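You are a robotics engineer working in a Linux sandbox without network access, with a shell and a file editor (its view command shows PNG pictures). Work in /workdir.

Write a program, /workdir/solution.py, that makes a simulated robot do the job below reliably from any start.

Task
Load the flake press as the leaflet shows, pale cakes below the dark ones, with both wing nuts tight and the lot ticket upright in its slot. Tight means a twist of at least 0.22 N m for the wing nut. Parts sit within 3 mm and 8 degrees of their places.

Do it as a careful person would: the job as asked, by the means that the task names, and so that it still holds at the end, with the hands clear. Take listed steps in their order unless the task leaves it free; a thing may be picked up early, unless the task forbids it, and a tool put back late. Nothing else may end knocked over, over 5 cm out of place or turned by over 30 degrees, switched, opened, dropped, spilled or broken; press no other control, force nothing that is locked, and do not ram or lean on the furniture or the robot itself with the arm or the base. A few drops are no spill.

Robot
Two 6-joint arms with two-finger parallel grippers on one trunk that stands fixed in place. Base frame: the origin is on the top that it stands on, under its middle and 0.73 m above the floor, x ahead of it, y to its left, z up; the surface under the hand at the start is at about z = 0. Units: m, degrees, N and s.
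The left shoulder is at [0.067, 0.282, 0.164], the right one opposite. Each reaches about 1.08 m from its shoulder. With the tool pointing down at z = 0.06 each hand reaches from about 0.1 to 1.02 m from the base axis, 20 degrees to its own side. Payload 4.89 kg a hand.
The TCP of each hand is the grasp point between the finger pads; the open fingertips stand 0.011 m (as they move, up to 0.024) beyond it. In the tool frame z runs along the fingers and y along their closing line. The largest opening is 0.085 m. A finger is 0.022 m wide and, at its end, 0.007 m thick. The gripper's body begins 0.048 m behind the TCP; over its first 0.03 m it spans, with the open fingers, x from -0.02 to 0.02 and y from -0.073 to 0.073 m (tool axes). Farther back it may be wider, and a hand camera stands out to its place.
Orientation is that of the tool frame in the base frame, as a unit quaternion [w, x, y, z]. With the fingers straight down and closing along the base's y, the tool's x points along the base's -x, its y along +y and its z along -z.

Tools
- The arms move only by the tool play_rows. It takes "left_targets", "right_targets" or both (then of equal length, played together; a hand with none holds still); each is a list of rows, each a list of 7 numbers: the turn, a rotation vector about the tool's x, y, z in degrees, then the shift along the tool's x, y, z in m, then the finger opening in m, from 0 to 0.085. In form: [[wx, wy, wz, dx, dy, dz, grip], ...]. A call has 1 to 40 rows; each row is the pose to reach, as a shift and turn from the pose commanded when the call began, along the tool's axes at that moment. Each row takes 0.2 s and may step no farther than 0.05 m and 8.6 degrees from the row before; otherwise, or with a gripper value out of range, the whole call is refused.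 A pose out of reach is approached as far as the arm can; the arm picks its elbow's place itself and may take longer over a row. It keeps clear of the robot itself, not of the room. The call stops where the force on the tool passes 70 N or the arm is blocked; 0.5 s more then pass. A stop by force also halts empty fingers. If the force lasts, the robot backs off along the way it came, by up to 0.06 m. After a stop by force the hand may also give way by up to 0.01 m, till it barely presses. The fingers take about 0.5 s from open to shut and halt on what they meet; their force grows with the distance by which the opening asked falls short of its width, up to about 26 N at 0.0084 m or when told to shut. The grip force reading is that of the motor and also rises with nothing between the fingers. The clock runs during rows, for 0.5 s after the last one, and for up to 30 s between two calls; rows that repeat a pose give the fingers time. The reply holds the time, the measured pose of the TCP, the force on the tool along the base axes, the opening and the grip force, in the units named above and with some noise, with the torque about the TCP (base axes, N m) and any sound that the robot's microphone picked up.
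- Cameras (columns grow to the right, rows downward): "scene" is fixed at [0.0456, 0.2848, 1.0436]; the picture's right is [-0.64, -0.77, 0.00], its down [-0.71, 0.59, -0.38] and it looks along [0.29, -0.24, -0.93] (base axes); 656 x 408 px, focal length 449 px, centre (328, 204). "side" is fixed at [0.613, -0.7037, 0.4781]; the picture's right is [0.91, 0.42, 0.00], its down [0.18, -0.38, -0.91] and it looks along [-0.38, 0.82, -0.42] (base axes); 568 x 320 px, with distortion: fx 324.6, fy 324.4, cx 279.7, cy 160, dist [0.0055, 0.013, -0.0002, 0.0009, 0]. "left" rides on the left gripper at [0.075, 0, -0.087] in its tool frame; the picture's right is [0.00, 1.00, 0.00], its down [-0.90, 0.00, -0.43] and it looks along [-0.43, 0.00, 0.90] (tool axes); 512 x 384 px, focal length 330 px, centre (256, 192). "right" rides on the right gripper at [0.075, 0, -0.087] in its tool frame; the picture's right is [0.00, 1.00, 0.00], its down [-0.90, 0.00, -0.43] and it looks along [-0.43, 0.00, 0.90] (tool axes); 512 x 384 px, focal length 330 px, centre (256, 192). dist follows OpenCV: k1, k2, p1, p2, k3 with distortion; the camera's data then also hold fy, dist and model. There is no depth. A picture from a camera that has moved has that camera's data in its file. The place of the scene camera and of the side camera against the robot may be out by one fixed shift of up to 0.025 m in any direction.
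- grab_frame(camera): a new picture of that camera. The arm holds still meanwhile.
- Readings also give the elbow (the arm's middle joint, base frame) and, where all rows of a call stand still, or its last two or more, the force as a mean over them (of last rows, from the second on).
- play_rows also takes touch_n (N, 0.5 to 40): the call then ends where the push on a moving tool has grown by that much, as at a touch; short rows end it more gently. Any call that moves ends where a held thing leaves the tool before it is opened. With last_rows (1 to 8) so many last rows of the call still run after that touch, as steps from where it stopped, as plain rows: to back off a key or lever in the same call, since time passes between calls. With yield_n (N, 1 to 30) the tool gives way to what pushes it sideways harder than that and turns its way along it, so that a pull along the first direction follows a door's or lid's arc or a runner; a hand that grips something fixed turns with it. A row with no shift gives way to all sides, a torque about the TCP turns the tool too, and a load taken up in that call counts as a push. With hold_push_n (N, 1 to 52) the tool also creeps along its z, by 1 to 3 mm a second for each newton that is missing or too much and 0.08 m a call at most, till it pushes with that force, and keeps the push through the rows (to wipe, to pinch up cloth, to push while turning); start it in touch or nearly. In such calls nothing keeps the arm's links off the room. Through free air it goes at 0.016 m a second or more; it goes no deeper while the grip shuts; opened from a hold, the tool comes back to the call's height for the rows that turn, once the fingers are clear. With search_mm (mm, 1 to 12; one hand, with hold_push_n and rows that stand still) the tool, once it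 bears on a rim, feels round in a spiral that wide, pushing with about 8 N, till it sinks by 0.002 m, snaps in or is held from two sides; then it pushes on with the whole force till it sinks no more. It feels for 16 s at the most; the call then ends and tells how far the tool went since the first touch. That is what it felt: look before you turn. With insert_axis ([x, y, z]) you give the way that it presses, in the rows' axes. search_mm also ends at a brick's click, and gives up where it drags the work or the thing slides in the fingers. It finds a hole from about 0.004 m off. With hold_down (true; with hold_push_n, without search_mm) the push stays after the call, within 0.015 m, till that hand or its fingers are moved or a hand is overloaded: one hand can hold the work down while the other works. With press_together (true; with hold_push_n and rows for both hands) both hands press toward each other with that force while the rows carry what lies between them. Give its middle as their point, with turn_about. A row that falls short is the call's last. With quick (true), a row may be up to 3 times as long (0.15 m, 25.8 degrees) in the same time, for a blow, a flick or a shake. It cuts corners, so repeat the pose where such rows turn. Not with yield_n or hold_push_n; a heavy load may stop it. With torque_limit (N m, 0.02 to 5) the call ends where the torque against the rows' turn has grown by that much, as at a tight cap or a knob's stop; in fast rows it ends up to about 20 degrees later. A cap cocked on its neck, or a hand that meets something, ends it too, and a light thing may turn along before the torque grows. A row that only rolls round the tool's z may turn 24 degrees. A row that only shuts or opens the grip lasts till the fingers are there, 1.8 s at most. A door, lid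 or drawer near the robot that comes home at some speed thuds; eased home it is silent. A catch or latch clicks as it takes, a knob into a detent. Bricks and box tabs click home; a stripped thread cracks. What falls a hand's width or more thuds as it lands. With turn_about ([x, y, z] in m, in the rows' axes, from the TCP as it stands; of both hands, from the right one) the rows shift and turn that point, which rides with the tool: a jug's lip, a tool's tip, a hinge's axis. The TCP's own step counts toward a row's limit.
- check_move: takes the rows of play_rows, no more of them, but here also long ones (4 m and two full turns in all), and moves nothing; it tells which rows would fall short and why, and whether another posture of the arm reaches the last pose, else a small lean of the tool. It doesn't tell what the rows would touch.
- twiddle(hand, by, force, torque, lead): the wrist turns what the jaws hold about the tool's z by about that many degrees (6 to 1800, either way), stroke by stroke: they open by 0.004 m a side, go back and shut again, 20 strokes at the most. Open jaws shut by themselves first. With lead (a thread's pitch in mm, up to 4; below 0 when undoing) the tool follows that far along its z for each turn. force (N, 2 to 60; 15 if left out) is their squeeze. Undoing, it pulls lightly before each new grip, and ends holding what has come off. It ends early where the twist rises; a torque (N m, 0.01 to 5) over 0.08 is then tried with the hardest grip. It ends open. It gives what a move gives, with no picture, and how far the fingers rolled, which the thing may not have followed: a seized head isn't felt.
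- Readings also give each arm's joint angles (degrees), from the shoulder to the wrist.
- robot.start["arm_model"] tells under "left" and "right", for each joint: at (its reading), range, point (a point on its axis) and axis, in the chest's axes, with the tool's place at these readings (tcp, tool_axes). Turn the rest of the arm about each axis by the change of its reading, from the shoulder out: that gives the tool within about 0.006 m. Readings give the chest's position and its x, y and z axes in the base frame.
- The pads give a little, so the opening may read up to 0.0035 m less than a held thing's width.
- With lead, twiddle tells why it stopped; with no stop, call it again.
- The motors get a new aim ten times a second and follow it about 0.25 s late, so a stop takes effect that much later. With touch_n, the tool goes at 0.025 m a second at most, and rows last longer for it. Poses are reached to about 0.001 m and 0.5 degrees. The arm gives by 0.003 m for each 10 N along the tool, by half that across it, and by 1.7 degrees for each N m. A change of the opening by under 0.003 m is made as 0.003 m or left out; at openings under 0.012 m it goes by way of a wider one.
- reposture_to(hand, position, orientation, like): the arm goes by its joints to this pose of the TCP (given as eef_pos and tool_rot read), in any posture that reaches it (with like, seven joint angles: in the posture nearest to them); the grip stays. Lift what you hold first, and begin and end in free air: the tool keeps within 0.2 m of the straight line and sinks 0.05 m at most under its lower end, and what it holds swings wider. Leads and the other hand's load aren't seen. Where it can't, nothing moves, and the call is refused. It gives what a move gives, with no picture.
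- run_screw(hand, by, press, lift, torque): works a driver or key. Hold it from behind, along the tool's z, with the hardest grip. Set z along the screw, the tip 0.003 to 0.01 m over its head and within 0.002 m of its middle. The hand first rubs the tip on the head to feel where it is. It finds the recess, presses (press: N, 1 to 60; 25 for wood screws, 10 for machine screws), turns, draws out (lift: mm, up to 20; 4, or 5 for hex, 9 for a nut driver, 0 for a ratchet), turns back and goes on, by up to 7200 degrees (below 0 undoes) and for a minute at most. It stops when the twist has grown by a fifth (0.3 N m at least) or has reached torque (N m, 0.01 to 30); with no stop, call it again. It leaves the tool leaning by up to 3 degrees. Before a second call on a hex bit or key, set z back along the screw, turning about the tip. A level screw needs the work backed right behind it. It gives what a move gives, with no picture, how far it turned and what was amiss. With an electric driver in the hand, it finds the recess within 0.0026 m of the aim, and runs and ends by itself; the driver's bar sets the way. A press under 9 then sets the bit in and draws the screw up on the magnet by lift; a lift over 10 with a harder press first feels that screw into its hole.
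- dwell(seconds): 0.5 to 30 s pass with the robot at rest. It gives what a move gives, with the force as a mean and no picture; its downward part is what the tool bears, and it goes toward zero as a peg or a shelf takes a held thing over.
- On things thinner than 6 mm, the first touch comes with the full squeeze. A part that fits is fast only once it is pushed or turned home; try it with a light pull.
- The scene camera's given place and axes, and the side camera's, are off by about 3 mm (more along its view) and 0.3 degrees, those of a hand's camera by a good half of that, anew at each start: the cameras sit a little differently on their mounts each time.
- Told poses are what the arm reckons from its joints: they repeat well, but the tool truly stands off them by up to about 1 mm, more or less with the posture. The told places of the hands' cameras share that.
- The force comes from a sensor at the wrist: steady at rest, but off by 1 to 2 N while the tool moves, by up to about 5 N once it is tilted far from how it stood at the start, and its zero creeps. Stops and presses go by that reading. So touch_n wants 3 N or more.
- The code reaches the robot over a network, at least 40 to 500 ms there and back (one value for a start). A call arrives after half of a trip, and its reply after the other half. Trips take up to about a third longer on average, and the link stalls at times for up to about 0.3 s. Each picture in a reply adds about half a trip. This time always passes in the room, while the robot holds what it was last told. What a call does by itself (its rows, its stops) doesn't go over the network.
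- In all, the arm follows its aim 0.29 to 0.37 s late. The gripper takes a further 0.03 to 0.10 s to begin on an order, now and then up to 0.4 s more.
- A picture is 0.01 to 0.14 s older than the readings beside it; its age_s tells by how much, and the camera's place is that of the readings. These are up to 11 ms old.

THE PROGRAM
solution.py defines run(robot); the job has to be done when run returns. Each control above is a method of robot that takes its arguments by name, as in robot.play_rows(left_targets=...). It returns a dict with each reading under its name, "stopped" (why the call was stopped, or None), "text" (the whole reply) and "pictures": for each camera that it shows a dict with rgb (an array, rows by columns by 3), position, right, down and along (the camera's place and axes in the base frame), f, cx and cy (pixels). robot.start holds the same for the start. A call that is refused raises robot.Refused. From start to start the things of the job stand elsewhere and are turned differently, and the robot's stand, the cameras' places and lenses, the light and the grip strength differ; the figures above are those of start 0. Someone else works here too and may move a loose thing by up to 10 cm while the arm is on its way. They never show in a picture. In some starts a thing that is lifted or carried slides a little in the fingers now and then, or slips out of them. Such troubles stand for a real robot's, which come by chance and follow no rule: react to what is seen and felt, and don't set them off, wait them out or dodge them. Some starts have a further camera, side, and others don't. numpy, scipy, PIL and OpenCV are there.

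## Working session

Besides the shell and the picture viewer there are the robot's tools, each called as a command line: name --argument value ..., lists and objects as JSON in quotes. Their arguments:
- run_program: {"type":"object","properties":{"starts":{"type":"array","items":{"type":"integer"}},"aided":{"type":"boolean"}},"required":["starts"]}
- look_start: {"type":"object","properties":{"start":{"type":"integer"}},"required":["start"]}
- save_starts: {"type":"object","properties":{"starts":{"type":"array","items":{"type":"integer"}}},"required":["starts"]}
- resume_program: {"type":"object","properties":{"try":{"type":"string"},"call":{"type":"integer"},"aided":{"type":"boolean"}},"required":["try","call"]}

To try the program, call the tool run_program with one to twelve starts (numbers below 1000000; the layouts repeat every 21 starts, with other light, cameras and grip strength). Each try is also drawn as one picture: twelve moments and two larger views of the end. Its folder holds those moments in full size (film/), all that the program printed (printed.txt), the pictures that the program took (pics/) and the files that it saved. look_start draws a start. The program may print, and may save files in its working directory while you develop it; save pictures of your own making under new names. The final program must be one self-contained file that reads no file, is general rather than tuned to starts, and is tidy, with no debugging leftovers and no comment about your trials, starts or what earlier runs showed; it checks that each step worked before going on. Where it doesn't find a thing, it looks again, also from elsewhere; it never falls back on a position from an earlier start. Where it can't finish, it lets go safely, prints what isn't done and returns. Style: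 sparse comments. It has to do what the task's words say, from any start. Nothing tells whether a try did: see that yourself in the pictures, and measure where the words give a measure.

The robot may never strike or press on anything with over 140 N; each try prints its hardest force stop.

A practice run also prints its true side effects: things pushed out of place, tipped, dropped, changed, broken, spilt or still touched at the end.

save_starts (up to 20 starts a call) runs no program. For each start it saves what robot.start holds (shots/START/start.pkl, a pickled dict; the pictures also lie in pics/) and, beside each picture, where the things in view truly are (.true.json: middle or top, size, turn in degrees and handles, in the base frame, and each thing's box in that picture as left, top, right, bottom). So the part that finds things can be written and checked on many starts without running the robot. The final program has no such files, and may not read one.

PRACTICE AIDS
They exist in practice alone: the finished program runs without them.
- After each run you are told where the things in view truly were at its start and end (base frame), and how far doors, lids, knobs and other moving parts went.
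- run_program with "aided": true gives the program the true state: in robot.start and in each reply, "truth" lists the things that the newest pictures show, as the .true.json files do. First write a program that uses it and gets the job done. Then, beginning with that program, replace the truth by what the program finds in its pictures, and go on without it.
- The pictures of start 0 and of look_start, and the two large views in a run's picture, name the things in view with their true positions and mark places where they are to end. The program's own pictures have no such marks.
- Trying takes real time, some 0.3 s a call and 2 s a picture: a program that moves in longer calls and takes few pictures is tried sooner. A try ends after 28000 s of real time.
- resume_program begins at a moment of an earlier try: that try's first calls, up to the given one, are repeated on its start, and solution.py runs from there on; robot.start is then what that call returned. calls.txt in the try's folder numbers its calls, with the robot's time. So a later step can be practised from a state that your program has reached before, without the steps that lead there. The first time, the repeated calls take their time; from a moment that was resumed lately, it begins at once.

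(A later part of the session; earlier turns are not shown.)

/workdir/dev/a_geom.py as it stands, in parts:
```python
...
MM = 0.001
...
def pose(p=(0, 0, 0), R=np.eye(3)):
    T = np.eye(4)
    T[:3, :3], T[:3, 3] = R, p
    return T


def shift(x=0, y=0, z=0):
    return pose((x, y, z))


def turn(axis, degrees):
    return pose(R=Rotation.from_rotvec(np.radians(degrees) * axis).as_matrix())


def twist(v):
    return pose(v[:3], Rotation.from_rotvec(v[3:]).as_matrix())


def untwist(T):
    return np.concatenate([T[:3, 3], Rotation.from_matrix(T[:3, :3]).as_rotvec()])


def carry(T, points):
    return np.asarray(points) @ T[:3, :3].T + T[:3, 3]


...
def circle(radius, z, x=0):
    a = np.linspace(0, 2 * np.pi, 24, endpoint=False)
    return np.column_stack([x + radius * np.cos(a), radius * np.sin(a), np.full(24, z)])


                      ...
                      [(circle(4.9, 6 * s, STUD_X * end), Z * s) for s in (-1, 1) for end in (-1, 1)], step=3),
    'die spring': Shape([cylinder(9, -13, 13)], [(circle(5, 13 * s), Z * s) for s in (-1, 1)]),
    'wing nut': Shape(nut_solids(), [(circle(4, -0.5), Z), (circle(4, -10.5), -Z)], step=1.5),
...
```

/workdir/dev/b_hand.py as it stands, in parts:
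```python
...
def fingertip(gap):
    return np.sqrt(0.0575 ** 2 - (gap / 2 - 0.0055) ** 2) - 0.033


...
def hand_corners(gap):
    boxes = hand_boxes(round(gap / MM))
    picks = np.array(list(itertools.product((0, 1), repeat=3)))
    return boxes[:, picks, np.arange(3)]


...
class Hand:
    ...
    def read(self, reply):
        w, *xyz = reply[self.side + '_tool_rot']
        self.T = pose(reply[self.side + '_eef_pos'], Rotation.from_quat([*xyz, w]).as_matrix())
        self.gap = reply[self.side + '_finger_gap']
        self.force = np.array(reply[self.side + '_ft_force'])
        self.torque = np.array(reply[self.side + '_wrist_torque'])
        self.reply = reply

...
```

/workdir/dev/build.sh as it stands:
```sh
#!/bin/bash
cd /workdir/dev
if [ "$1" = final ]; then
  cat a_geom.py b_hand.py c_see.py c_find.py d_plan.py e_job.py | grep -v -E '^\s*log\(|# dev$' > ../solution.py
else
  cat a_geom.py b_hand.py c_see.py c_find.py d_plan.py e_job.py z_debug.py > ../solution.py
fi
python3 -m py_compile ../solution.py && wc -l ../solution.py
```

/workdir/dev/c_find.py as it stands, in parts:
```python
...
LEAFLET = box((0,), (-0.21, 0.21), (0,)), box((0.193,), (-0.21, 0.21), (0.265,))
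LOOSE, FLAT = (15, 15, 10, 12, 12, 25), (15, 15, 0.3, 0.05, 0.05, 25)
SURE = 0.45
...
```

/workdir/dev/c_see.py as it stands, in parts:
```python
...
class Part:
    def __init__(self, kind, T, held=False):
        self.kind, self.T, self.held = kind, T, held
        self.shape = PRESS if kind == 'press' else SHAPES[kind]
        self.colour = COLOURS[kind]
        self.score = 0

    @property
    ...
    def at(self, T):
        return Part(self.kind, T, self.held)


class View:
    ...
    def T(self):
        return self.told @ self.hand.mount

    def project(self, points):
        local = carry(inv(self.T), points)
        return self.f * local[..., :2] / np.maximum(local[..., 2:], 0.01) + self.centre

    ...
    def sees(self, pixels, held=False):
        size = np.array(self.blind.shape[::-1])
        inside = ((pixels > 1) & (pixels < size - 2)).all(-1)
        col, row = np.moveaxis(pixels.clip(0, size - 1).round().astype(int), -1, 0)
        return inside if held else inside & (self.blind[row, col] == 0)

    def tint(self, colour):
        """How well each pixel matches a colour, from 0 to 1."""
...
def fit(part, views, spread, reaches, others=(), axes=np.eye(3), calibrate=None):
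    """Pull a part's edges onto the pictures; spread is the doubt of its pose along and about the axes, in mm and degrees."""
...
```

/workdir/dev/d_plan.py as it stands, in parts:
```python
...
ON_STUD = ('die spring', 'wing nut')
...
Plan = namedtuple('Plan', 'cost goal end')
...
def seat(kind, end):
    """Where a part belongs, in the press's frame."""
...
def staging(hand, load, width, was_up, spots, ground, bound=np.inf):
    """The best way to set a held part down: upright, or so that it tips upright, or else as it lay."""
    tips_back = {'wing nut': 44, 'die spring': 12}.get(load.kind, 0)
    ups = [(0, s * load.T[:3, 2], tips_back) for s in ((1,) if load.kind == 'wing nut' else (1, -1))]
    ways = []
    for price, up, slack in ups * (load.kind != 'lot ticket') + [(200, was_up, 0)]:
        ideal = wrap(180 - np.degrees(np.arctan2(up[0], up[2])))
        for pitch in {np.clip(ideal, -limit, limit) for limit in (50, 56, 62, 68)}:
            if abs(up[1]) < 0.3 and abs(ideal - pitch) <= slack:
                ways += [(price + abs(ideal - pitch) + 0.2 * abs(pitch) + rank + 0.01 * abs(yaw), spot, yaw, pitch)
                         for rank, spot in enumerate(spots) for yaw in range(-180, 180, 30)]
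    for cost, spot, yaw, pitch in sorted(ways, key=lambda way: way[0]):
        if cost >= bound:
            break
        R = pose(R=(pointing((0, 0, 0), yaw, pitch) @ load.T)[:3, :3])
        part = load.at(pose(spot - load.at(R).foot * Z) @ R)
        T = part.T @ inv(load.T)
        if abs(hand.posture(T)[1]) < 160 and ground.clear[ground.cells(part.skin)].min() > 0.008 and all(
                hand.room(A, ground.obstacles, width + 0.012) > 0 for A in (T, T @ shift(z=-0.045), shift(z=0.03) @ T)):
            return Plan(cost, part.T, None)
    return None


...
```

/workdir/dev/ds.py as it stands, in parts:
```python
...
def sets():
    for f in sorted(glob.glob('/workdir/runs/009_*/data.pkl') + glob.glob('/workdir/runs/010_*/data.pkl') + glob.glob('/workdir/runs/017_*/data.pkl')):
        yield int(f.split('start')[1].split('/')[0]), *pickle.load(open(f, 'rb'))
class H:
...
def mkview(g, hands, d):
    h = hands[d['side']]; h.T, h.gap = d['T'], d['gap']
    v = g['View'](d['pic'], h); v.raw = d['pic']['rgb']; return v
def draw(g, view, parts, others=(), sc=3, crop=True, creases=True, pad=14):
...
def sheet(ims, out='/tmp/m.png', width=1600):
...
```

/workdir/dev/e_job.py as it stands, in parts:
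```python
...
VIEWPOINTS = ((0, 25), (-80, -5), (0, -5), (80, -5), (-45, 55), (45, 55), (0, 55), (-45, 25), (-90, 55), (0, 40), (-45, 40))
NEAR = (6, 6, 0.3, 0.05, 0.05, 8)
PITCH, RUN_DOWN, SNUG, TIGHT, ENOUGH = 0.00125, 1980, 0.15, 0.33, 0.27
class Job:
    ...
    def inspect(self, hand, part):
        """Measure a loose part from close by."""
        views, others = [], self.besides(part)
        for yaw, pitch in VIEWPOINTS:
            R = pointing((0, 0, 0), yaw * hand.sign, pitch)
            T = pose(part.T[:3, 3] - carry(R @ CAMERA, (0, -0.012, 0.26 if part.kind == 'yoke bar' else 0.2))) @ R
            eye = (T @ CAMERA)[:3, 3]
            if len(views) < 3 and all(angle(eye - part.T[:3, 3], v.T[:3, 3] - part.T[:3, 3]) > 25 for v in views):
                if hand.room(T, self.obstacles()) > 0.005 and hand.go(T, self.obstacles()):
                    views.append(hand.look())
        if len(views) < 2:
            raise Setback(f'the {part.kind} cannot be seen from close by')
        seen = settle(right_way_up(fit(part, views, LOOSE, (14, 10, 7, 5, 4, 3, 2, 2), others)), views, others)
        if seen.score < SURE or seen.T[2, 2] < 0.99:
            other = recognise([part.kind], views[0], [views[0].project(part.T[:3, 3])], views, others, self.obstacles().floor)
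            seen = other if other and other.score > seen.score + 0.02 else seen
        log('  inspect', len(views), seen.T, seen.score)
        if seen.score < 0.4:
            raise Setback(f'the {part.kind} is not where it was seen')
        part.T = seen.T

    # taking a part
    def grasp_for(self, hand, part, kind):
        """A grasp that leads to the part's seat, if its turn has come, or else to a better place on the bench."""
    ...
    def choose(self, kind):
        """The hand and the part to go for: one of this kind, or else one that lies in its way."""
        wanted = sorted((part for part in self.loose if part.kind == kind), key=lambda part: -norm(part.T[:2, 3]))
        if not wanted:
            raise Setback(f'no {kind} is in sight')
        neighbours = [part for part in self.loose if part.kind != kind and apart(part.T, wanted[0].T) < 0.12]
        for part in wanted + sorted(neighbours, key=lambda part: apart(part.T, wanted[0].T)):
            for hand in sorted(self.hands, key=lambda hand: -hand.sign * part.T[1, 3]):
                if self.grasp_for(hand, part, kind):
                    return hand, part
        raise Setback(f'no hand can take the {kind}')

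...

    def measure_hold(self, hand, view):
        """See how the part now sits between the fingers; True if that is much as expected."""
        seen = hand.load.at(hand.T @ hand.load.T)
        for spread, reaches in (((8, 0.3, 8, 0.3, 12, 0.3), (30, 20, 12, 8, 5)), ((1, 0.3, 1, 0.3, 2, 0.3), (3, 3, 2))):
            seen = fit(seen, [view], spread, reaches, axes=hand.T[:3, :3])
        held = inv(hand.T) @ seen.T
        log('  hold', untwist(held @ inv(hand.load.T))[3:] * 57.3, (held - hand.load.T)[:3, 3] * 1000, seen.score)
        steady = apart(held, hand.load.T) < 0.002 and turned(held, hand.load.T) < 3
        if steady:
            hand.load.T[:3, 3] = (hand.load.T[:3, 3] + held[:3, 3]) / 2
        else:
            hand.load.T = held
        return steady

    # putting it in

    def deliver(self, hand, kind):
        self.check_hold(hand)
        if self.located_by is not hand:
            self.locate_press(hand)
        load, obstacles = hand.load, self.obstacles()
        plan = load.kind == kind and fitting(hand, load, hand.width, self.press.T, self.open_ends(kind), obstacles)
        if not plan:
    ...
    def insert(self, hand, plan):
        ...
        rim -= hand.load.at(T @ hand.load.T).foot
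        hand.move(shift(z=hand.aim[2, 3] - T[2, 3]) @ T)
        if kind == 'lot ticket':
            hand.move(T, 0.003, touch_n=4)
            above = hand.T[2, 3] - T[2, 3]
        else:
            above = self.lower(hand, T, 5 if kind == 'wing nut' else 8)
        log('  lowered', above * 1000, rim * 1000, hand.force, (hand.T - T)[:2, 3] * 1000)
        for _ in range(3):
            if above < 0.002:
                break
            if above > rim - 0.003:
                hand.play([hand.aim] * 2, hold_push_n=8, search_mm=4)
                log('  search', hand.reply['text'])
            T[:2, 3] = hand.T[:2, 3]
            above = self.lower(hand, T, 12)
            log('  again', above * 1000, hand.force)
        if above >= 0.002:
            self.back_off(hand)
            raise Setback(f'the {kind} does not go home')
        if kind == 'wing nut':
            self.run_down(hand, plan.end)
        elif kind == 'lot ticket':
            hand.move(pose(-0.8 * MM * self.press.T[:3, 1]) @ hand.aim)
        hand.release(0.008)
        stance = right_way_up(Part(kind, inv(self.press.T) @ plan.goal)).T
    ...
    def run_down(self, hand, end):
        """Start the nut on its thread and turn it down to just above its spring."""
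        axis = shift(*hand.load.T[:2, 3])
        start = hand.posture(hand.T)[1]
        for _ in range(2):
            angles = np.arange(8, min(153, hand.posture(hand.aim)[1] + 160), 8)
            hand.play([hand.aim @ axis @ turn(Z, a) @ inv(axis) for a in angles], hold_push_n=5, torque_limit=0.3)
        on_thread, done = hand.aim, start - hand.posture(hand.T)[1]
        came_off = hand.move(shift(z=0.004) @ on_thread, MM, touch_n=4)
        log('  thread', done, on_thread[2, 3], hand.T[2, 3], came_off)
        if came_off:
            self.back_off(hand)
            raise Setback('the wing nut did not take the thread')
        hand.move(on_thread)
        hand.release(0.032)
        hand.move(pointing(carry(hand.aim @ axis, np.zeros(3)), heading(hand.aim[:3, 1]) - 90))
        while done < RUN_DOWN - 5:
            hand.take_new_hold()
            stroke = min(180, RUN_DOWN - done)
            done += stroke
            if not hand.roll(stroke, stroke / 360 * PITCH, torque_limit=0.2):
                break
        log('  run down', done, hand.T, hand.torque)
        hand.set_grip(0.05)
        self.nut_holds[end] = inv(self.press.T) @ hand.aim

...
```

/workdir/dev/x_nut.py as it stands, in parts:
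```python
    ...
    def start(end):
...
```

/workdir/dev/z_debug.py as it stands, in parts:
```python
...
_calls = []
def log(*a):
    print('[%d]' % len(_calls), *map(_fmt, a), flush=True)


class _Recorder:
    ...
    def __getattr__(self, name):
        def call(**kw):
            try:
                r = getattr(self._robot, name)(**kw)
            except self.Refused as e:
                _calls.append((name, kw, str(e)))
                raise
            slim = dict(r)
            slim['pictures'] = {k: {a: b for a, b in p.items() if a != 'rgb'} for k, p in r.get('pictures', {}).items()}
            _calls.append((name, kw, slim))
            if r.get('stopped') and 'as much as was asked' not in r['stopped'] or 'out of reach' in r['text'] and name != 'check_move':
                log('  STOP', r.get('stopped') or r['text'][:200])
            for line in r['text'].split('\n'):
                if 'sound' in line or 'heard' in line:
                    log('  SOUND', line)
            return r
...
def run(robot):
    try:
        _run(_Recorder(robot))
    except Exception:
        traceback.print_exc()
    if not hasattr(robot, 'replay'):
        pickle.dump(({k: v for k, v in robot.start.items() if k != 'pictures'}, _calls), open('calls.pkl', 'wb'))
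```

run_program --starts '[2]'

```text
start 2: the program ran to its end; ended at 1003 s after 588 calls; force stops 0; side effects: wj spring1 is still touched; picture: runs/017_start2/film.png
truly, at the start (base frame, m): press bed middle [0.335, -0.021, 0.065], turned 32.0 degrees; pale leaf cake middle [0.233, 0.319, 0.019], turned 114.0 degrees; dark leaf cake middle [0.315, 0.3, 0.019], turned -95.0 degrees; parting plate middle [0.312, -0.185, 0.023], turned -90.0 degrees; follower block middle [0.397, 0.3, 0.025], turned -90.0 degrees; die spring middle [0.22, 0.122, 0.024], turned -151.0 degrees; pale leaf cake middle [0.222, 0.218, 0.019], turned -118.0 degrees; dark leaf cake middle [0.315, 0.215, 0.019], turned -85.0 degrees; parting plate middle [0.312, -0.27, 0.023], turned -90.0 degrees; follower block middle [0.428, 0.223, 0.025], turned 167.0 degrees; die spring middle [0.386, 0.133, 0.024], turned 3.0 degrees; yoke bar middle [0.4, -0.25, 0.017], turned -90.0 degrees; lot ticket middle [0.315, -0.335, 0.036], turned 180.0 degrees; wing nut middle [0.21, -0.205, 0.022], turned 175.0 degrees; wing nut middle [0.215, -0.249, 0.022], turned 54.0 degrees; flake press leaflet middle [0.61, -0.024, 0.133], turned -92.0 degrees
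truly, at the end (base frame, m): press bed middle [0.335, -0.021, 0.065], turned 32.0 degrees; pale leaf cake middle [0.305, -0.04, 0.026], turned -148.0 degrees; dark leaf cake middle [0.365, -0.003, 0.047], turned -58.0 degrees; parting plate middle [0.305, -0.04, 0.036], turned -59.0 degrees; follower block middle [0.305, -0.041, 0.069], turned -58.0 degrees; die spring middle [0.22, 0.122, 0.024], turned -150.0 degrees; pale leaf cake middle [0.367, -0.003, 0.026], turned 122.0 degrees; dark leaf cake middle [0.304, -0.041, 0.047], turned -58.0 degrees; parting plate middle [0.367, -0.002, 0.036], turned -148.0 degrees; follower block middle [0.366, -0.003, 0.069], turned -148.0 degrees; die spring middle [0.45, 0.45, 0.343], turned 22.0 degrees; yoke bar middle [0.335, -0.021, 0.089], turned -149.0 degrees; lot ticket middle [0.315, -0.335, 0.036], turned -180.0 degrees; wing nut middle [0.21, -0.205, 0.022], turned 175.0 degrees; wing nut middle [0.215, -0.249, 0.022], turned 54.0 degrees; filter flannel middle [0.425, -0.503, 0.02], its own corners [[0.413, -0.508, 0.001], [0.348, -0.59, 0.01], [0.378, -0.591, 0.041], [0.548, -0.441, 0.001]], 26% lying open
9.1, 21.6] yaw 53.4 tilt 0.0> 0.7609) (lot ticket <[316.4, -335.9, 36.0] yaw -4.5 tilt 0.0> 0.9214))
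[406] == die spring die spring
[408]   staging 200 <[461.0, 438.0, 13.5] yaw 15.0 tilt 3.5> <[465.7, 437.6, 24.7] yaw -180.0 tilt 180.0>
[411]   hold [-0.1, -3.6, -0.0] [0.2, -0.1, -1.1] 0.7556
[411] == die spring die spring
Looking again: there is no place to set the die spring down.
[438] survey ((die spring <[221.2, 121.1, 25.0] yaw 25.1 tilt 0.0> 0.7855) (wing nut <[212.3, -205.0, 22.0] yaw -5.2 tilt 0.0> 0.799) (wing nut <[217.1, -248.9, 21.7] yaw 53.5 tilt 0.0> 0.776) (lot ticket <[316.9, -335.2, 36.2] yaw -0.2 tilt 0.0> 0.8911))
[438] == die spring die spring
Looking again: there is no place to set the die spring down.
[467] survey ((die spring <[221.3, 121.3, 25.0] yaw -19.1 tilt 0.0> 0.7847) (wing nut <[212.1, -205.1, 22.2] yaw -5.1 tilt 0.0> 0.8098) (wing nut <[217.0, -249.0, 21.7] yaw 53.7 tilt 0.0> 0.7767) (lot ticket <[317.0, -335.1, 36.1] yaw -0.2 tilt 0.0> 0.8896))
[467] == die spring die spring
Looking again: there is no place to set the die spring down.
[496] survey ((die spring <[221.2, 121.2, 24.9] yaw 6.7 tilt 0.0> 0.7728) (wing nut <[212.2, -205.0, 22.1] yaw -5.1 tilt 0.0> 0.8077) (wing nut <[216.9, -249.1, 21.7] yaw 53.4 tilt 0.0> 0.7866) (lot ticket <[317.0, -335.2, 36.2] yaw 0.0 tilt 0.0> 0.9276))
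[496] == die spring die spring
Looking again: there is no place to set the die spring down.
[525] survey ((die spring <[221.3, 121.2, 25.0] yaw -29.9 tilt 0.0> 0.789) (wing nut <[212.3, -205.0, 22.0] yaw -4.6 tilt 0.0> 0.7909) (wing nut <[217.1, -249.0, 21.6] yaw 53.6 tilt 0.0> 0.7838) (lot ticket <[317.1, -335.0, 36.2] yaw 0.0 tilt 0.0> 0.9405))
[525] == die spring die spring
Looking again: there is no place to set the die spring down.
[554] survey ((die spring <[221.2, 121.3, 25.0] yaw -0.5 tilt 0.0> 0.7988) (wing nut <[212.0, -205.0, 22.1] yaw -5.2 tilt 0.0> 0.8022) (wing nut <[216.9, -248.9, 21.6] yaw 53.4 tilt 0.0> 0.7783) (lot ticket <[316.8, -334.9, 36.2] yaw -0.1 tilt 0.0> 0.9297))
[554] == die spring die spring
Looking again: there is no place to set the die spring down.
[583] survey ((die spring <[221.2, 121.2, 24.8] yaw 42.5 tilt 0.0> 0.7957) (wing nut <[212.0, -205.1, 22.1] yaw -5.3 tilt 0.0> 0.8036) (wing nut <[216.9, -249.0, 21.7] yaw 53.3 tilt 0.0> 0.7824) (lot ticket <[316.9, -334.9, 36.3] yaw -0.3 tilt 0.0> 0.9415))
[583] == die spring die spring
Looking again: there is no place to set the die spring down.
left: die spring
```

```bash
cd /workdir && ls runs; cut -c1-220 runs/017_start2/printed.txt | sed -n 1,125p
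```

```text
003_start0
004_start0
005_start0
006_start0
007_start0
008_start0
009_start0
010_start22
010_start25
010_start26
010_start27
010_start28
010_start29
010_start30
010_start35
011_start20
012_start20
013_start20
014_start20
015_start20
016_start20
017_start2
[16] survey ((pale cake <[222.9, 216.3, 19.3] yaw -28.1 tilt 0.0> 0.8506) (pale cake <[233.1, 317.9, 19.2] yaw 24.0 tilt 0.0> 0.8458) (parting plate <[315.0, -269.7, 22.1] yaw 90.1 tilt 0.0> 0.9433) (parting plate <[314.
[16] == pale cake None
[27] press left 3 <[335.3, -21.4, 1.5] yaw 31.5 tilt 0.1> 0.867 [1.3, -1.3, 0.3, -0.1, -0.0, -0.0]
[36]   inspect 3 <[233.1, 319.2, 19.3] yaw 23.9 tilt 0.0> 0.8241
[36]   grasp 16.2 <[235.0, 314.9, 41.3] yaw 113.9 tilt 168.0> 0.05
[39]   pre-grasp [0.2, -0.3, -0.3] 0.1344 0.7214
[41]   gripped 0.05 20.4 [-0.6, 0.3, 0.7]
[42] == pale cake pale cake
[42]   staging 2.4 <[245.0, 285.0, 19.0] yaw 90.0 tilt 0.0> <[249.1, 285.0, 41.7] yaw 180.0 tilt 168.0>
[45]   hold [0.0, -1.1, -0.1] [-1.0, 0.5, 0.6] 0.706
[47]   down [0.3, -0.5, 0.5]
[49] == pale cake None
[58]   inspect 3 <[245.7, 285.1, 19.4] yaw 90.1 tilt 0.0> 0.8084
[58]   grasp 9.659 <[247.5, 285.1, 40.4] yaw -179.9 tilt 175.0> 0.05
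[61]   pre-grasp [0.5, -0.0, -0.2] 0.1434 0.7303
[63]   gripped 0.05 21 [0.2, -0.2, 0.3]
[64] == pale cake pale cake
[67]   press check [[0.3, -0.2], [0.3, 0.0]] 0.7145
[67]   hold [0.1, 0.2, 0.1] [-1.6, 0.2, 0.8] 0.7228
[70]   lowered -0.707 43.5 [-0.4, -0.9, 1.1] [0.5, 0.1]
[73]   seated pale cake -1 [0.3, -0.4, -0.4] 1.839 0.4458
[73] == pale cake None
[82]   inspect 3 <[222.3, 217.7, 19.5] yaw -28.2 tilt 0.0> 0.8587
[82]   grasp 0.08011 <[222.3, 217.7, 39.6] yaw 151.8 tilt 180.0> 0.05
[85]   pre-grasp [-0.2, 0.1, -0.1] 0.1757 0.7327
[87]   gripped 0.05 20.9 [-0.1, 0.0, -0.1]
[88] == pale cake pale cake
[91]   press check [[0.5, 0.1], [0.5, -0.3]] 0.719
[91]   hold [0.0, 0.2, -0.1] [-0.3, -0.4, 0.7] 0.7
[94]   lowered -0.8351 43.55 [-0.5, -0.3, 1.4] [0.3, -0.5]
[97]   seated pale cake 1 [0.7, -0.3, -0.1] 1.546 0.4982
[97] == parting plate None
[108] press right 3 <[336.6, -20.9, 0.9] yaw 31.5 tilt 0.1> 0.6778 [-0.4, -0.3, -3.8, -0.1, 0.1, 0.0]
[117]   inspect 3 <[313.2, -269.6, 22.1] yaw 90.0 tilt 0.0> 0.9613
[117]   grasp 0.8643 <[313.2, -269.6, 38.2] yaw -90.0 tilt 180.0> 0.05
[120]   pre-grasp [-0.5, 0.4, -0.2] 0.008505 0.9003
[122]   gripped 0.05 20.5 [-0.0, 0.0, -0.2]
[123] == parting plate parting plate
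[126]   press check [[-0.1, -0.1], [-0.1, 0.1]] 0.5054
[126]   hold [0.2, -0.0, -0.2] [-0.6, -0.1, -0.8] 0.6003
[129]   lowered 1.849 28.16 [0.2, -0.3, 0.9] [0.0, 0.3]
[132]   seated parting plate 1 [0.1, 0.3, -0.1] 0.653 0.7564
[132] == parting plate None
[141]   inspect 3 <[313.1, -184.6, 22.0] yaw -0.0 tilt 0.0> 0.9632
[141]   grasp 0.2026 <[313.1, -184.6, 38.1] yaw 180.0 tilt 180.0> 0.05
[144]   pre-grasp [0.1, 0.1, 0.2] 0.11 0.9007
[146]   gripped 0.05 20.3 [0.1, 0.3, 0.3]
[147] == parting plate parting plate
[150]   press check [[-0.1, 0.1], [-0.1, 0.4]] 0.6199
[150]   hold [-0.2, -0.0, 0.2] [-0.1, 0.1, -1.3] 0.6763
[153]   lowered 1.148 28.11 [0.2, 0.2, 0.6] [0.6, 0.3]
[156]   seated parting plate -1 [0.3, 0.2, -0.4] 0.2273 0.7936
[156] == dark cake None
[167] press left 3 <[335.3, -21.5, 1.7] yaw 31.5 tilt 0.1> 0.8238 [1.3, -1.3, 0.3, -0.1, -0.0, -0.0]
[176]   inspect 3 <[315.4, 299.6, 19.4] yaw -4.9 tilt 0.0> 0.7575
[176]   grasp 0.08026 <[315.4, 299.6, 36.5] yaw 175.1 tilt 180.0> 0.05
[179]   pre-grasp [0.6, 0.3, -0.0] 0.1732 0.6669
[181]   gripped 0.05 20.6 [0.1, 0.4, 0.4]
[182] == dark cake dark cake
[185]   press check [[0.3, -0.5], [0.3, -0.3]] 0.7025
[185]   hold [0.1, 0.8, -0.0] [-1.6, 0.1, 0.7] 0.6177
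[188]   lowered -1.501 22.42 [-0.6, -0.7, 0.8] [0.2, -0.3]
[191]   seated dark cake 1 [-0.6, -0.4, -0.9] 0.4366 0.5422
[191] == dark cake None
[200]   inspect 3 <[315.5, 214.7, 19.3] yaw 5.1 tilt 0.0> 0.7584
[200]   grasp 0.1981 <[315.5, 214.7, 36.4] yaw -174.9 tilt 180.0> 0.05
[203]   pre-grasp [0.3, 0.2, -0.1] 0.07351 0.6696
[205]   gripped 0.05 20.6 [-0.0, 0.2, 0.6]
[206] == dark cake dark cake
[209]   press check [[0.2, 0.1], [0.2, 0.3]] 0.6475
[209]   hold [0.0, 1.3, -0.0] [-1.0, 0.3, 0.6] 0.6204
[212]   lowered -1.908 22.32 [-0.1, -0.1, 3.1] [0.4, -0.2]
[215]   seated dark cake -1 [0.0, -0.4, -0.6] 0.8009 0.5724
[215] == follower block None
[224]   inspect 3 <[428.1, 222.8, 25.7] yaw -13.4 tilt 0.0> 0.8822
[224]   grasp 0.0427 <[428.1, 222.8, 41.8] yaw 166.6 tilt 180.0> 0.05
[227]   pre-grasp [0.7, 0.1, -0.2] 0.05772 0.7731
[229]   gripped 0.05 21.4 [-0.0, -0.2, -0.2]
[230] == follower block follower block
[233]   press check [[0.5, -0.0], [0.5, -0.3]] 0.6297
[233]   hold [0.1, -1.2, -0.1] [-1.0, 0.4, 0.2] 0.4646
[236]   lowered -0.9823 6.425 [-0.2, -0.6, 1.6] [0.6, 0.1]
[239]   seated follower block 1 [0.1, -0.2, -0.6] 0.7106 0.4366
[239] == follower block None
Looking again: no hand can take the follower block.
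[254] survey ((follower block <[397.4, 299.5, 25.2] yaw 89.9 tilt 0.0> 0.8322) (yoke bar <[401.8, -250.6, 17.2] yaw 90.1 tilt 0.0> 0.8484) (die spring <[220.9, 121.1, 24.4] yaw 4.7 tilt 0.0> 0.7802) (die spring <[387.3, 
[254] == follower block None
[265]   inspect 3 <[397.3, 299.8, 25.6] yaw 90.0 tilt 0.0> 0.8353
[265]   grasp 0.02594 <[397.3, 299.8, 41.7] yaw -180.0 tilt 180.0> 0.05
[268]   pre-grasp [0.5, -0.1, -0.2] 0.06465 0.7521
[270]   gripped 0.05 21 [-0.2, -0.2, 0.4]
[271] == follower block follower block
[274]   press check [[0.2, 0.4], [0.2, -2.3]] 0.6251
[274]   hold [0.1, -1.0, 0.0] [-0.4, 0.6, 0.8] 0.5811
[277]   lowered -1.336 6.32 [-0.2, 0.5, 1.3] [0.6, -0.0]
[280]   seated follower block -1 [0.4, -0.7, -1.0] 0.7023 0.6215
[280] == yoke bar None
[291] press right 3 <[336.5, -20.7, 0.9] yaw 31.5 tilt 0.1> 0.7861 [-0.4, -0.3, -3.8, -0.1, 0.1, 0.0]
[300]   inspect 3 <[401.4, -249.7, 17.1] yaw 89.9 tilt 0.0> 0.8528
[300]   grasp 0.8709 <[401.4, -267.7, 37.0] yaw -90.1 tilt 180.0> 0.028
[303]   pre-grasp [-1.8, 0.8, 0.0] 0.3551 -0.01036
Looking again: the yoke bar has been moved.
[320] survey ((yoke bar <[382.9, -273.4, 17.0] yaw 90.4 tilt 0.0> 0.8645) (die spring <[220.8, 121.0, 24.4] yaw 8.8 tilt 0.0> 0.7582) (die spring <[387.2, 132.2, 24.3] yaw -10.6 tilt 0.0> 0.7363) (wing nut <[212.0, -205.
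[320] == yoke bar None
[331]   inspect 3 <[382.3, -272.8, 17.5] yaw 90.2 tilt 0.0> 0.873
[331]   grasp 0.9129 <[382.3, -290.8, 37.3] yaw -89.8 tilt 180.0> 0.028
[334]   pre-grasp [-0.6, -0.1, 0.2] 0.04794 0.8459
[336]   gripped 0.028 21.3 [-0.1, -0.3, -0.1]
[337] == yoke bar yoke bar
[340]   press check [[-0.2, -0.1], [-0.2, 0.4]] 0.3549
[340]   hold [0.0, 0.4, -0.1] [-0.3, -0.1, -0.1] 0.7877
[343]   lowered -0.6977 47.18 [0.2, 0.0, -1.1] [0.3, 0.0]
[346]   seated yoke bar 0 [0.4, -0.1, 0.1] 0.4317 0.8335
[346] == die spring None
[357] press left 3 <[335.3, -21.5, 1.6] yaw 31.6 tilt 0.1> 0.7602 [1.3, -1.3, 0.3, -0.1, -0.0, -0.0]
[366]   inspect 3 <[386.3, 132.6, 24.8] yaw -4.1 tilt 0.0> 0.8618
[366]   grasp 0.04365 <[386.3, 132.6, 42.2] yaw 160.9 tilt 180.0> 0.018
[369]   pre-grasp [0.2, -0.1, 0.0] 2.008 0.811
[371]   gripped 0.0175 20.3 [0.1, 0.1, -0.2]
[372] == die spring die spring
[375]   press check [[-0.2, 0.3], [-0.2, -0.3]] 0.5884
[375]   hold [-0.1, -1.5, -0.0] [2.7, 0.3, -3.9] 0.7244
[375] == die spring die spring
[378]   press check [[-0.1, 0.3], [-0.1, -0.3]] 0.5762
[378]   hold [-0.1, -1.9, -0.0] [1.4, 0.1, -1.6] 0.7541
```

```bash
cd /workdir && grep -E "^\[16\] survey" runs/017_start2/printed.txt | tr '(' '\n' | grep follower; cut -c1-200 runs/017_start2/printed.txt | sed -n 126,142p; ls runs/017_start2/pics | sed -n '9,16p'; du -sh runs/017_start2; df -h /workdir | tail -1; sed -n 372,378p runs/017_start2/calls.txt | cut -c1-200
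cat >> dev/z_debug.py <<'E'
        pickle.dump(_looks, open('looks.pkl', 'wb'))


_looks, _jobs = [], []
_look, _init = Hand.look, Job.__init__


def _new_init(self, robot):
    _init(self, robot)
    _jobs.append(self)


def _new_look(self):
    import sys
    view, job = _look(self), _jobs[0]
    f = sys._getframe(1)
    while f.f_code.co_name.startswith('<'):
        f = f.f_back
    part = f.f_locals.get('part')
    _looks.append(dict(call=len(_calls), tag=f.f_code.co_name, side=self.side, T=self.T, gap=self.gap, mount=self.mount.copy(), cast=self.cast,
                       load=self.load and (self.load.kind, self.load.T.copy()), press=job.press and job.press.T, seated=dict(job.seated),
                       part=(part.kind, part.T) if isinstance(part, Part) else None,
                       loose=[(p.kind, p.T) for p in job.loose], pic=_calls[-1][2]['pictures'][self.side]))
    return view


Hand.look, Job.__init__ = _new_look, _new_init
E
cat >> dev/ds.py <<'E'
ALL = ('a_geom.py', 'b_hand.py', 'c_see.py', 'c_find.py', 'd_plan.py', 'e_job.py')
def looks(g, run, want=lambda l: True):
    import cv2
    d = glob.glob('/workdir/runs/' + run)[0]
    for l in pickle.load(open(d + '/looks.pkl', 'rb')):
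        if not want(l): continue
        h = H(l['side']); h.T, h.gap, h.mount, h.cast = l['T'], l['gap'], l['mount'], l['cast']
        h.load = l['load'] and g['Part'](*l['load'], True)
        rgb = cv2.imread('%s/pics/%03d_%s.png' % (d, l['call'], l['side']))
        if rgb is None: print('missing', l['call']); continue
        v = g['View'](dict(l['pic'], rgb=rgb[..., ::-1]), h); v.raw = rgb[..., ::-1]
        if l['press'] is not None:
            l['P'] = g['Part']('press', l['press']); l['A'] = [g['Part'](k, l['press'] @ T) for (k, _), T in l['seated'].items()]
        l['L'] = [g['Part'](*p) for p in l['loose']]
        yield l, v
E
cat > /tmp/t8.py <<'E'
import sys; sys.path.insert(0,'/workdir/dev')
from ds import *
g=load(*ALL); globals().update(g)
st,calls=pickle.load(open('/workdir/runs/017_start2/calls.pkl','rb'))
print(calls[374][0], calls[374][2]['pictures']['left'].keys())
r=calls[373][2]; w,*xyz=r['left_tool_rot']
h=H('left'); h.T=pose(r['left_eef_pos'],Rotation.from_quat([*xyz,w]).as_matrix()); h.gap=r['left_finger_gap']; h.mount=twist(np.array([1.3,-1.3,.3,-.1,0,0])/(1000,1000,1000,57,57,57))
rgb=cv2.imread(sorted(glob.glob('/workdir/runs/017_start2/pics/375*.png'))[0])[...,::-1]
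v=View(dict(calls[374][2]['pictures']['left'],rgb=rgb),h); v.raw=rgb
p=Part('die spring',h.T@shift(z=0.0174)@turn(X,180),True)
q=p
for spread, reaches in (((8, 0.3, 8, 0.3, 12, 0.3), (30, 20, 12, 8, 5)), ((1, 0.3, 1, 0.3, 2, 0.3), (3, 3, 2))): q=fit(q,[v],spread,reaches,axes=h.T[:3,:3]); print((inv(h.T)@q.T)[:3,3]*1000)
ims=[draw(g,v,[p],sc=5,pad=25),draw(g,v,[q],sc=5,pad=25)]
v.raw=np.dstack([(v.tint('blue')*255).astype(np.uint8)]*3); ims.append(draw(g,v,[p],sc=5,pad=25))
sheet(ims,width=1700)
E
python3 /tmp/t8.py
```

```text
follower block <[429.3, 221.3, 25.3] yaw -12.5 tilt 0.0> 0.8408) 
follower block <[397.7, 291.4, 19.2] yaw -0.0 tilt 80.4> 0.5939) 
[378] == die spring die spring
[381]   press check [[-0.5, 0.6], [-0.5, -0.3]] 0.5858
[381]   hold [-0.1, -2.4, -0.0] [1.2, -0.1, -1.0] 0.778
[383]   lowered 40.37 34.54 [-0.6, 0.2, 0.5] [0.2, 0.0]
[384]   STOP stopped in row 2 (left hand): it sank and bears again, or is held from two sides; the commanded pose is now the measured one
[384]   search t: 718.5
left_eef_pos: [0.4119, 0.0242, 0.1246]
left_tool_rot: [-0.021, 0.249, 0.968, 0.003]
left_ft_force: [-1.3, 0.3, 3.1]
left_mean force: [-1.36, 0.53, 3.33]
left_wrist_torque: [-0.04, -0.09, -0.01]
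left_finger_gap: 0.0175
left_grip_force: 20.4
left_joint angles: [33.4, 12.2, 0.0, 110.0, 119.8, 89.5, 4.7]
left_elbow: [0.131, 0.365, 0.579]
right_eef_pos: [0.4495, -0.4499, 0.36]
right_tool_rot: [0.001, 0.001, 1.0, 0.001]
006_left.json
006_left.png
010_left.json
010_left.png
016_right.json
016_right.png
019_right.json
019_right.png
44M	runs/017_start2
/dev/vda        252G  1.9G   80G   3% /
372 698.3 s play_rows
373 698.8 s check_move
374 702.1 s play_rows
375 702.4 s grab_frame
376 703.3 s check_move
377 705.1 s play_rows
378 705.5 s grab_frameTraceback (most recent call last):
  File "/tmp/t8.py", line 4, in <module>
    st,calls=pickle.load(open('/workdir/runs/017_start2/calls.pkl','rb'))
                         ~~~~^^^^^^^^^^^^^^^^^^^^^^^^^^^^^^^^^^^^^^^^^^^
FileNotFoundError: [Errno 2] No such file or directory: '/workdir/runs/017_start2/calls.pkl'
```

View /tmp/m.png

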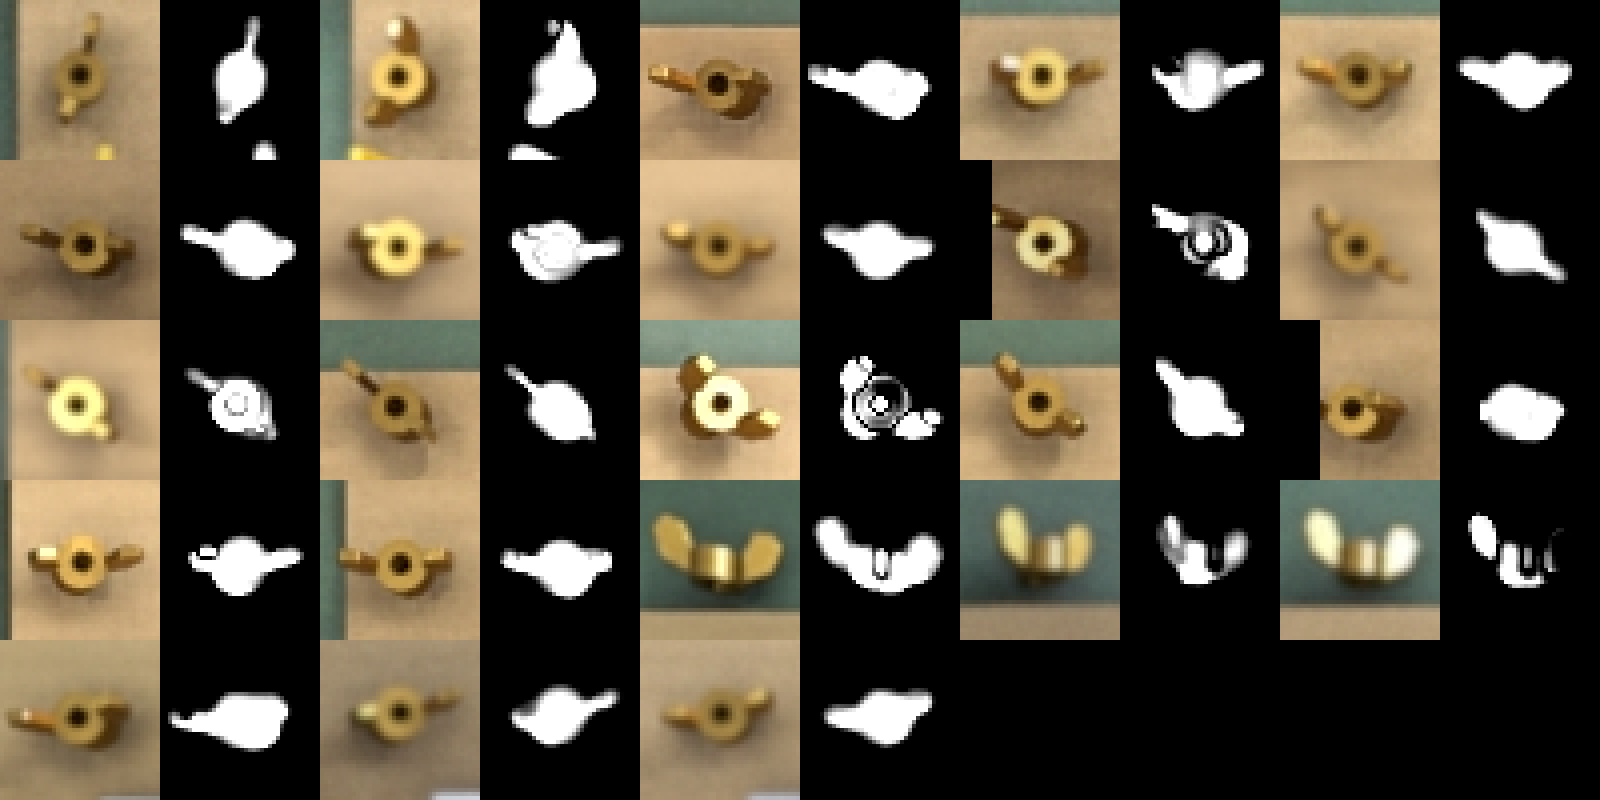

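```bash
cd /workdir && ls runs/017_start2/pics/*.png | wc -l; grep -c grab_frame runs/017_start2/calls.txt; ls runs/017_start2; grep -A40 "384\]   search" runs/017_start2/printed.txt | sed -n 18,42p | cut -c1-200
python3 - <<'E'
s=open('/workdir/dev/z_debug.py').read()
s=s.replace("""    if not hasattr(robot, 'replay'):
        pickle.dump(({k: v for k, v in robot.start.items() if k != 'pictures'}, _calls), open('calls.pkl', 'wb'))
        pickle.dump(_looks, open('looks.pkl', 'wb'))
""","""    pickle.dump(({k: v for k, v in robot.start.items() if k != 'pictures'}, _calls), open('calls.pkl', 'wb'))
    pickle.dump(_looks, open('looks.pkl', 'wb'))
""")
s=s.replace("""{k: {a: b for a, b in p.items() if a != 'rgb'} for k, p in r.get('pictures', {}).items()}""","""{k: dict(p, rgb=cv2.imencode('.png', p['rgb'])[1]) for k, p in r.get('pictures', {}).items()}""")
s=s.replace("""    pickle.dump(({k: v for k, v in robot.start.items() if k != 'pictures'}, _calls), open('calls.pkl', 'wb'))
""","""    pickle.dump([(n, kw, r if isinstance(r, str) else dict(r, pictures=None)) for n, kw, r in _calls], open('calls.pkl', 'wb'))
""")
s=s.replace("""                       loose=[(p.kind""","""                       stands=job.stands, boards=job.boards, leaflet=job.leaflet, bare=job.bare,
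                       loose=[(p.kind""")
open('/workdir/dev/z_debug.py','w').write(s)
s=open('/workdir/dev/ds.py').read()
s=s.replace("""        rgb = cv2.imread('%s/pics/%03d_%s.png' % (d, l['call'], l['side']))
        if rgb is None: print('missing', l['call']); continue
        v = g['View'](dict(l['pic'], rgb=rgb[..., ::-1]), h); v.raw = rgb[..., ::-1]
""","""        rgb = cv2.imdecode(l['pic']['rgb'], 1)
        v = g['View'](dict(l['pic'], rgb=rgb), h); v.raw = rgb
""")
s=s.replace(" + glob.glob('/workdir/runs/017_*/data.pkl')","")
open('/workdir/dev/ds.py','w').write(s)
E
cat > /tmp/t8.py <<'E'
import sys; sys.path.insert(0,'/workdir/dev')
from ds import *
g=load(*ALL); globals().update(g)
data=pickle.load(open('/workdir/runs/011_start20/data.pkl','rb'))
hands={s:H(s) for s in('left','right')}
for h in hands.values(): h.cast=np.zeros(2)
for tag,kind,T,held,press,placed,d in data[:1]: pass
ims=[]
for tag,kind,T,held,press,placed,d in data:
    if tag=='hover' and kind in ON_STUD:
        hands[d['side']].cast=None
        v=mkview(g,hands,d); h=v.hand
        p=Part(kind,T,True); q=p; print((inv(h.T)@q.T)[:3,3]*1000)
        for spread, reaches in (((8, 0.3, 8, 0.3, 12, 0.3), (30, 20, 12, 8, 5)), ((1, 0.3, 1, 0.3, 2, 0.3), (3, 3, 2))): q=fit(q,[v],spread,reaches,axes=h.T[:3,:3]); print('  ',(inv(h.T)@q.T)[:3,3]*1000)
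        ims+=[draw(g,v,[p],sc=4,pad=15),draw(g,v,[q],sc=4,pad=15)]
        v.raw=np.dstack([(v.tint(p.colour)*255).astype(np.uint8)]*3); ims.append(draw(g,v,[p],sc=4,pad=15))
sheet(ims[3:],width=1900)
E
python3 /tmp/t8.py
```

```text
154
150
calls.txt
film
film.png
pics
printed.txt
solution.py
right_joint angles: [-24.5, -16.9, 0.0, 102.4, 85.5, 89.9, -24.4]
right_elbow: [-0.0501, -0.3621, 0.571]
left joints allow a turn about the tool's z of: [180.0, -170.0]
the left tool went since the first touch: [-0.0033, 0.0014, -0.0349]
chest position: [-0.0002, 0.0, 0.1641]
chest axes: [[1.0, 0.0, 0.0], [0.0, 1.0, 0.0], [0.0, 0.0, 1.0]]
stopped in row 2 (left hand): it sank and bears again, or is held from two sides; the commanded pose is now the measured one
[386]   again 3.866 [-1.0, 0.5, 3.7]
[388]   again 3.966 [-1.1, 0.1, 3.5]
[390]   again 3.866 [-1.2, -0.2, 3.5]
Looking again: the die spring does not go home.
[406] survey ((die spring <[220.9, 121.3, 24.4] yaw -7.7 tilt 0.0> 0.774) (wing nut <[211.8, -205.3, 22.1] yaw -4.5 tilt 0.0> 0.7868) (wing nut <[216.7, -249.1, 21.6] yaw 53.4 tilt 0.0> 0.7609) (lot t
[406] == die spring die spring
[408]   staging 200 <[461.0, 438.0, 13.5] yaw 15.0 tilt 3.5> <[465.7, 437.6, 24.7] yaw -180.0 tilt 180.0>
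[411]   hold [-0.1, -3.6, -0.0] [0.2, -0.1, -1.1] 0.7556
[411] == die spring die spring
Looking again: there is no place to set the die spring down.
[438] survey ((die spring <[221.2, 121.1, 25.0] yaw 25.1 tilt 0.0> 0.7855) (wing nut <[212.3, -205.0, 22.0] yaw -5.2 tilt 0.0> 0.799) (wing nut <[217.1, -248.9, 21.7] yaw 53.5 tilt 0.0> 0.776) (lot ti
[438] == die spring die spring
Looking again: there is no place to set the die spring down.
[467] survey ((die spring <[221.3, 121.3, 25.0] yaw -19.1 tilt 0.0> 0.7847) (wing nut <[212.1, -205.1, 22.2] yaw -5.1 tilt 0.0> 0.8098) (wing nut <[217.0, -249.0, 21.7] yaw 53.7 tilt 0.0> 0.7767) (lot
[467] == die spring die spring
Looking again: there is no place to set the die spring down.
[496] survey ((die spring <[221.2, 121.2, 24.9] yaw 6.7 tilt 0.0> 0.7728) (wing nut <[212.2, -205.0, 22.1] yaw -5.1 tilt 0.0> 0.8077) (wing nut <[216.9, -249.1, 21.7] yaw 53.4 tilt 0.0> 0.7866) (lot t
[-0.44798234  0.60316243 17.49672846]
   [-1.95858654  0.18359517 19.51742283]
   [-1.73890504 -0.76196412 18.74384591]
[ 0.23735933  0.1366091  17.39928155]
   [ 0.81516228 -0.32685471 16.56373295]
   [ 1.08528266 -0.87108817 16.56156718]
[-0.20006202  0.04384707 15.69993798]
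   [-2.97821854  0.25811614 19.09323862]
   [-1.8076868   0.32849677 17.60177949]
```

View /tmp/m.png

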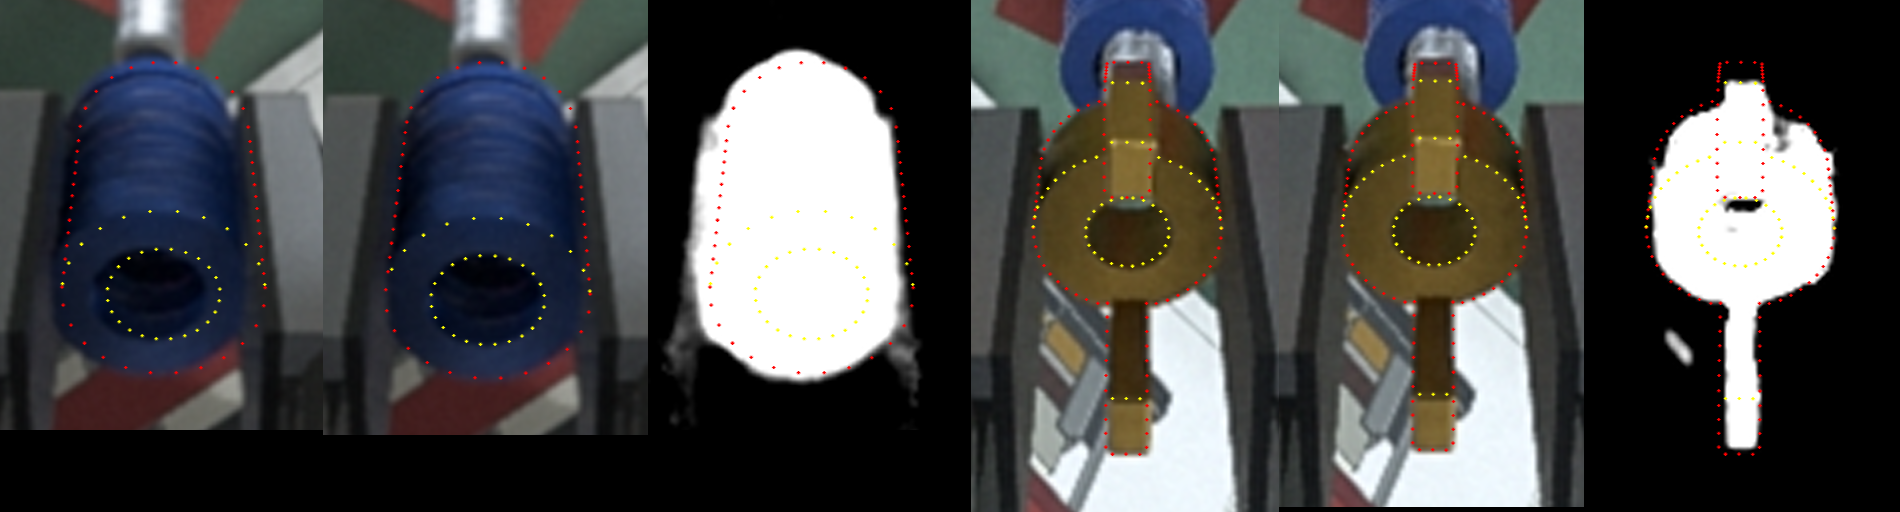

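```bash
cd /workdir/dev && python3 - <<'E'
def sub(f, pairs):
    s=open(f).read()
    for a,b in pairs:
        assert s.count(a)==1, (f,a,s.count(a))
        s=s.replace(a,b)
    open(f,'w').write(s)
open('sub.py','w').write('''def sub(f, pairs):
    f = '/workdir/dev/' + f
    s = open(f).read()
    for a, b in pairs:
        assert s.count(a) == 1, (f, a, s.count(a))
        s = s.replace(a, b)
    open(f, 'w').write(s)
def between(f, a, b, new):
    f = '/workdir/dev/' + f
    s = open(f).read()
    i = s.index(a); j = s.index(b, i) if b else len(s)
    open(f, 'w').write(s[:i] + new + s[j:])
''')
from sub import *
sub('c_find.py',[("(15, 15, 0.3, 0.05, 0.05, 25)","(15, 15, 0.01, 0.01, 0.01, 25)")])
sub('a_geom.py',[("[(circle(5, 13 * s), Z * s) for s in (-1, 1)]","[(circle(5.4, 13 * s), Z * s) for s in (-1, 1)]")])
sub('c_see.py',[("        self.score = 0\n","        self.score, self.measured = 0, False\n")])
sub('e_job.py',[("NEAR = (6, 6, 0.3, 0.05, 0.05, 8)","NEAR = (6, 6, 0.01, 0.01, 0.01, 8)"),
("        part.T = seen.T\n","        part.T, part.measured = seen.T, True\n"),
("                if self.grasp_for(hand, part, kind):","                if not part.measured or self.grasp_for(hand, part, kind):"),
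("""        for _ in range(3):
            if above < 0.002:
                break
""","""        home = 0.002 + max(0, hand.load.at(T @ hand.load.T).foot - T[2, 3] + fingertip(hand.width)) * (kind == 'parting plate')
        for _ in range(3):
            if above < home:
                break
"""),
("if above >= 0.002:","if above >= home:"),
("log('  search', hand.reply['text'])","log('  search', [l for l in hand.reply['text'].split('\\n') if 'first touch' in l])"),
("axis = shift(*hand.load.T[:2, 3])","axis = shift(*(inv(hand.T) @ self.press.T @ seat('wing nut', end))[:2, 3])"),
])
between('e_job.py','    def measure_hold','    # putting it in','''    def measure_hold(self, hand, view):
        """See how the part now sits between the fingers; True if it hasn't slid."""
        seen = thought = hand.load.at(hand.T @ hand.load.T)
        for spread, reaches in (((8, 0.3, 8, 0.3, 12, 0.3), (30, 20, 12, 8, 5)), ((1, 0.3, 1, 0.3, 2, 0.3), (3, 3, 2))):
            seen = fit(seen, [view], spread, reaches, axes=hand.T[:3, :3])
        before, after = view.project(thought.skin), view.project(seen.skin)
        strayed = np.percentile(norm(after - before, axis=1)[view.sees(before, True)], 90)
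        held = inv(hand.T) @ seen.T
        log('  hold', untwist(held @ inv(hand.load.T))[3:] * 57.3, (held - hand.load.T)[:3, 3] * 1000, seen.score, strayed)
        if strayed < 5:
            return True
        if seen.kind in ON_STUD:  # too small to tell its distance: take it to have slid along the fingers
            ray = held[:3, 3] - (inv(hand.T) @ view.T)[:3, 3]
            held[:3, 3] += ray * (hand.load.T - held)[0, 3] / ray[0]
        hand.load.T = held
        return False

''')
sub('d_plan.py',[("""        T = part.T @ inv(load.T)
        if abs(hand""","""        drop = max(0, spot[2] + 1.2 * MM - carry(part.T @ inv(load.T), hand_corners(width)[:2])[..., 2].min())
        T = shift(z=drop) @ part.T @ inv(load.T)
        if drop < 0.005 and abs(hand"""),
("            return Plan(cost, part.T, None)","            return Plan(cost, T @ load.T, None)")])
sub('z_debug.py',[("""    return view


Hand.look""","""    truth = _calls[-1][2].get('truth')
    if truth and self.load:
        p = (self.T @ self.load.T)[:3, 3]
        t = min((t for t in truth if 'centre' in t), key=lambda t: norm(t['centre'] - p))
        log('  TRUE hold', t['name'], self.T[:3, :3].T @ (t['centre'] - p) * 1000, 'tilt', t['tilt'])
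    return view


Hand.look""")])
E
./build.sh
```

```text
1514 ../solution.py
```

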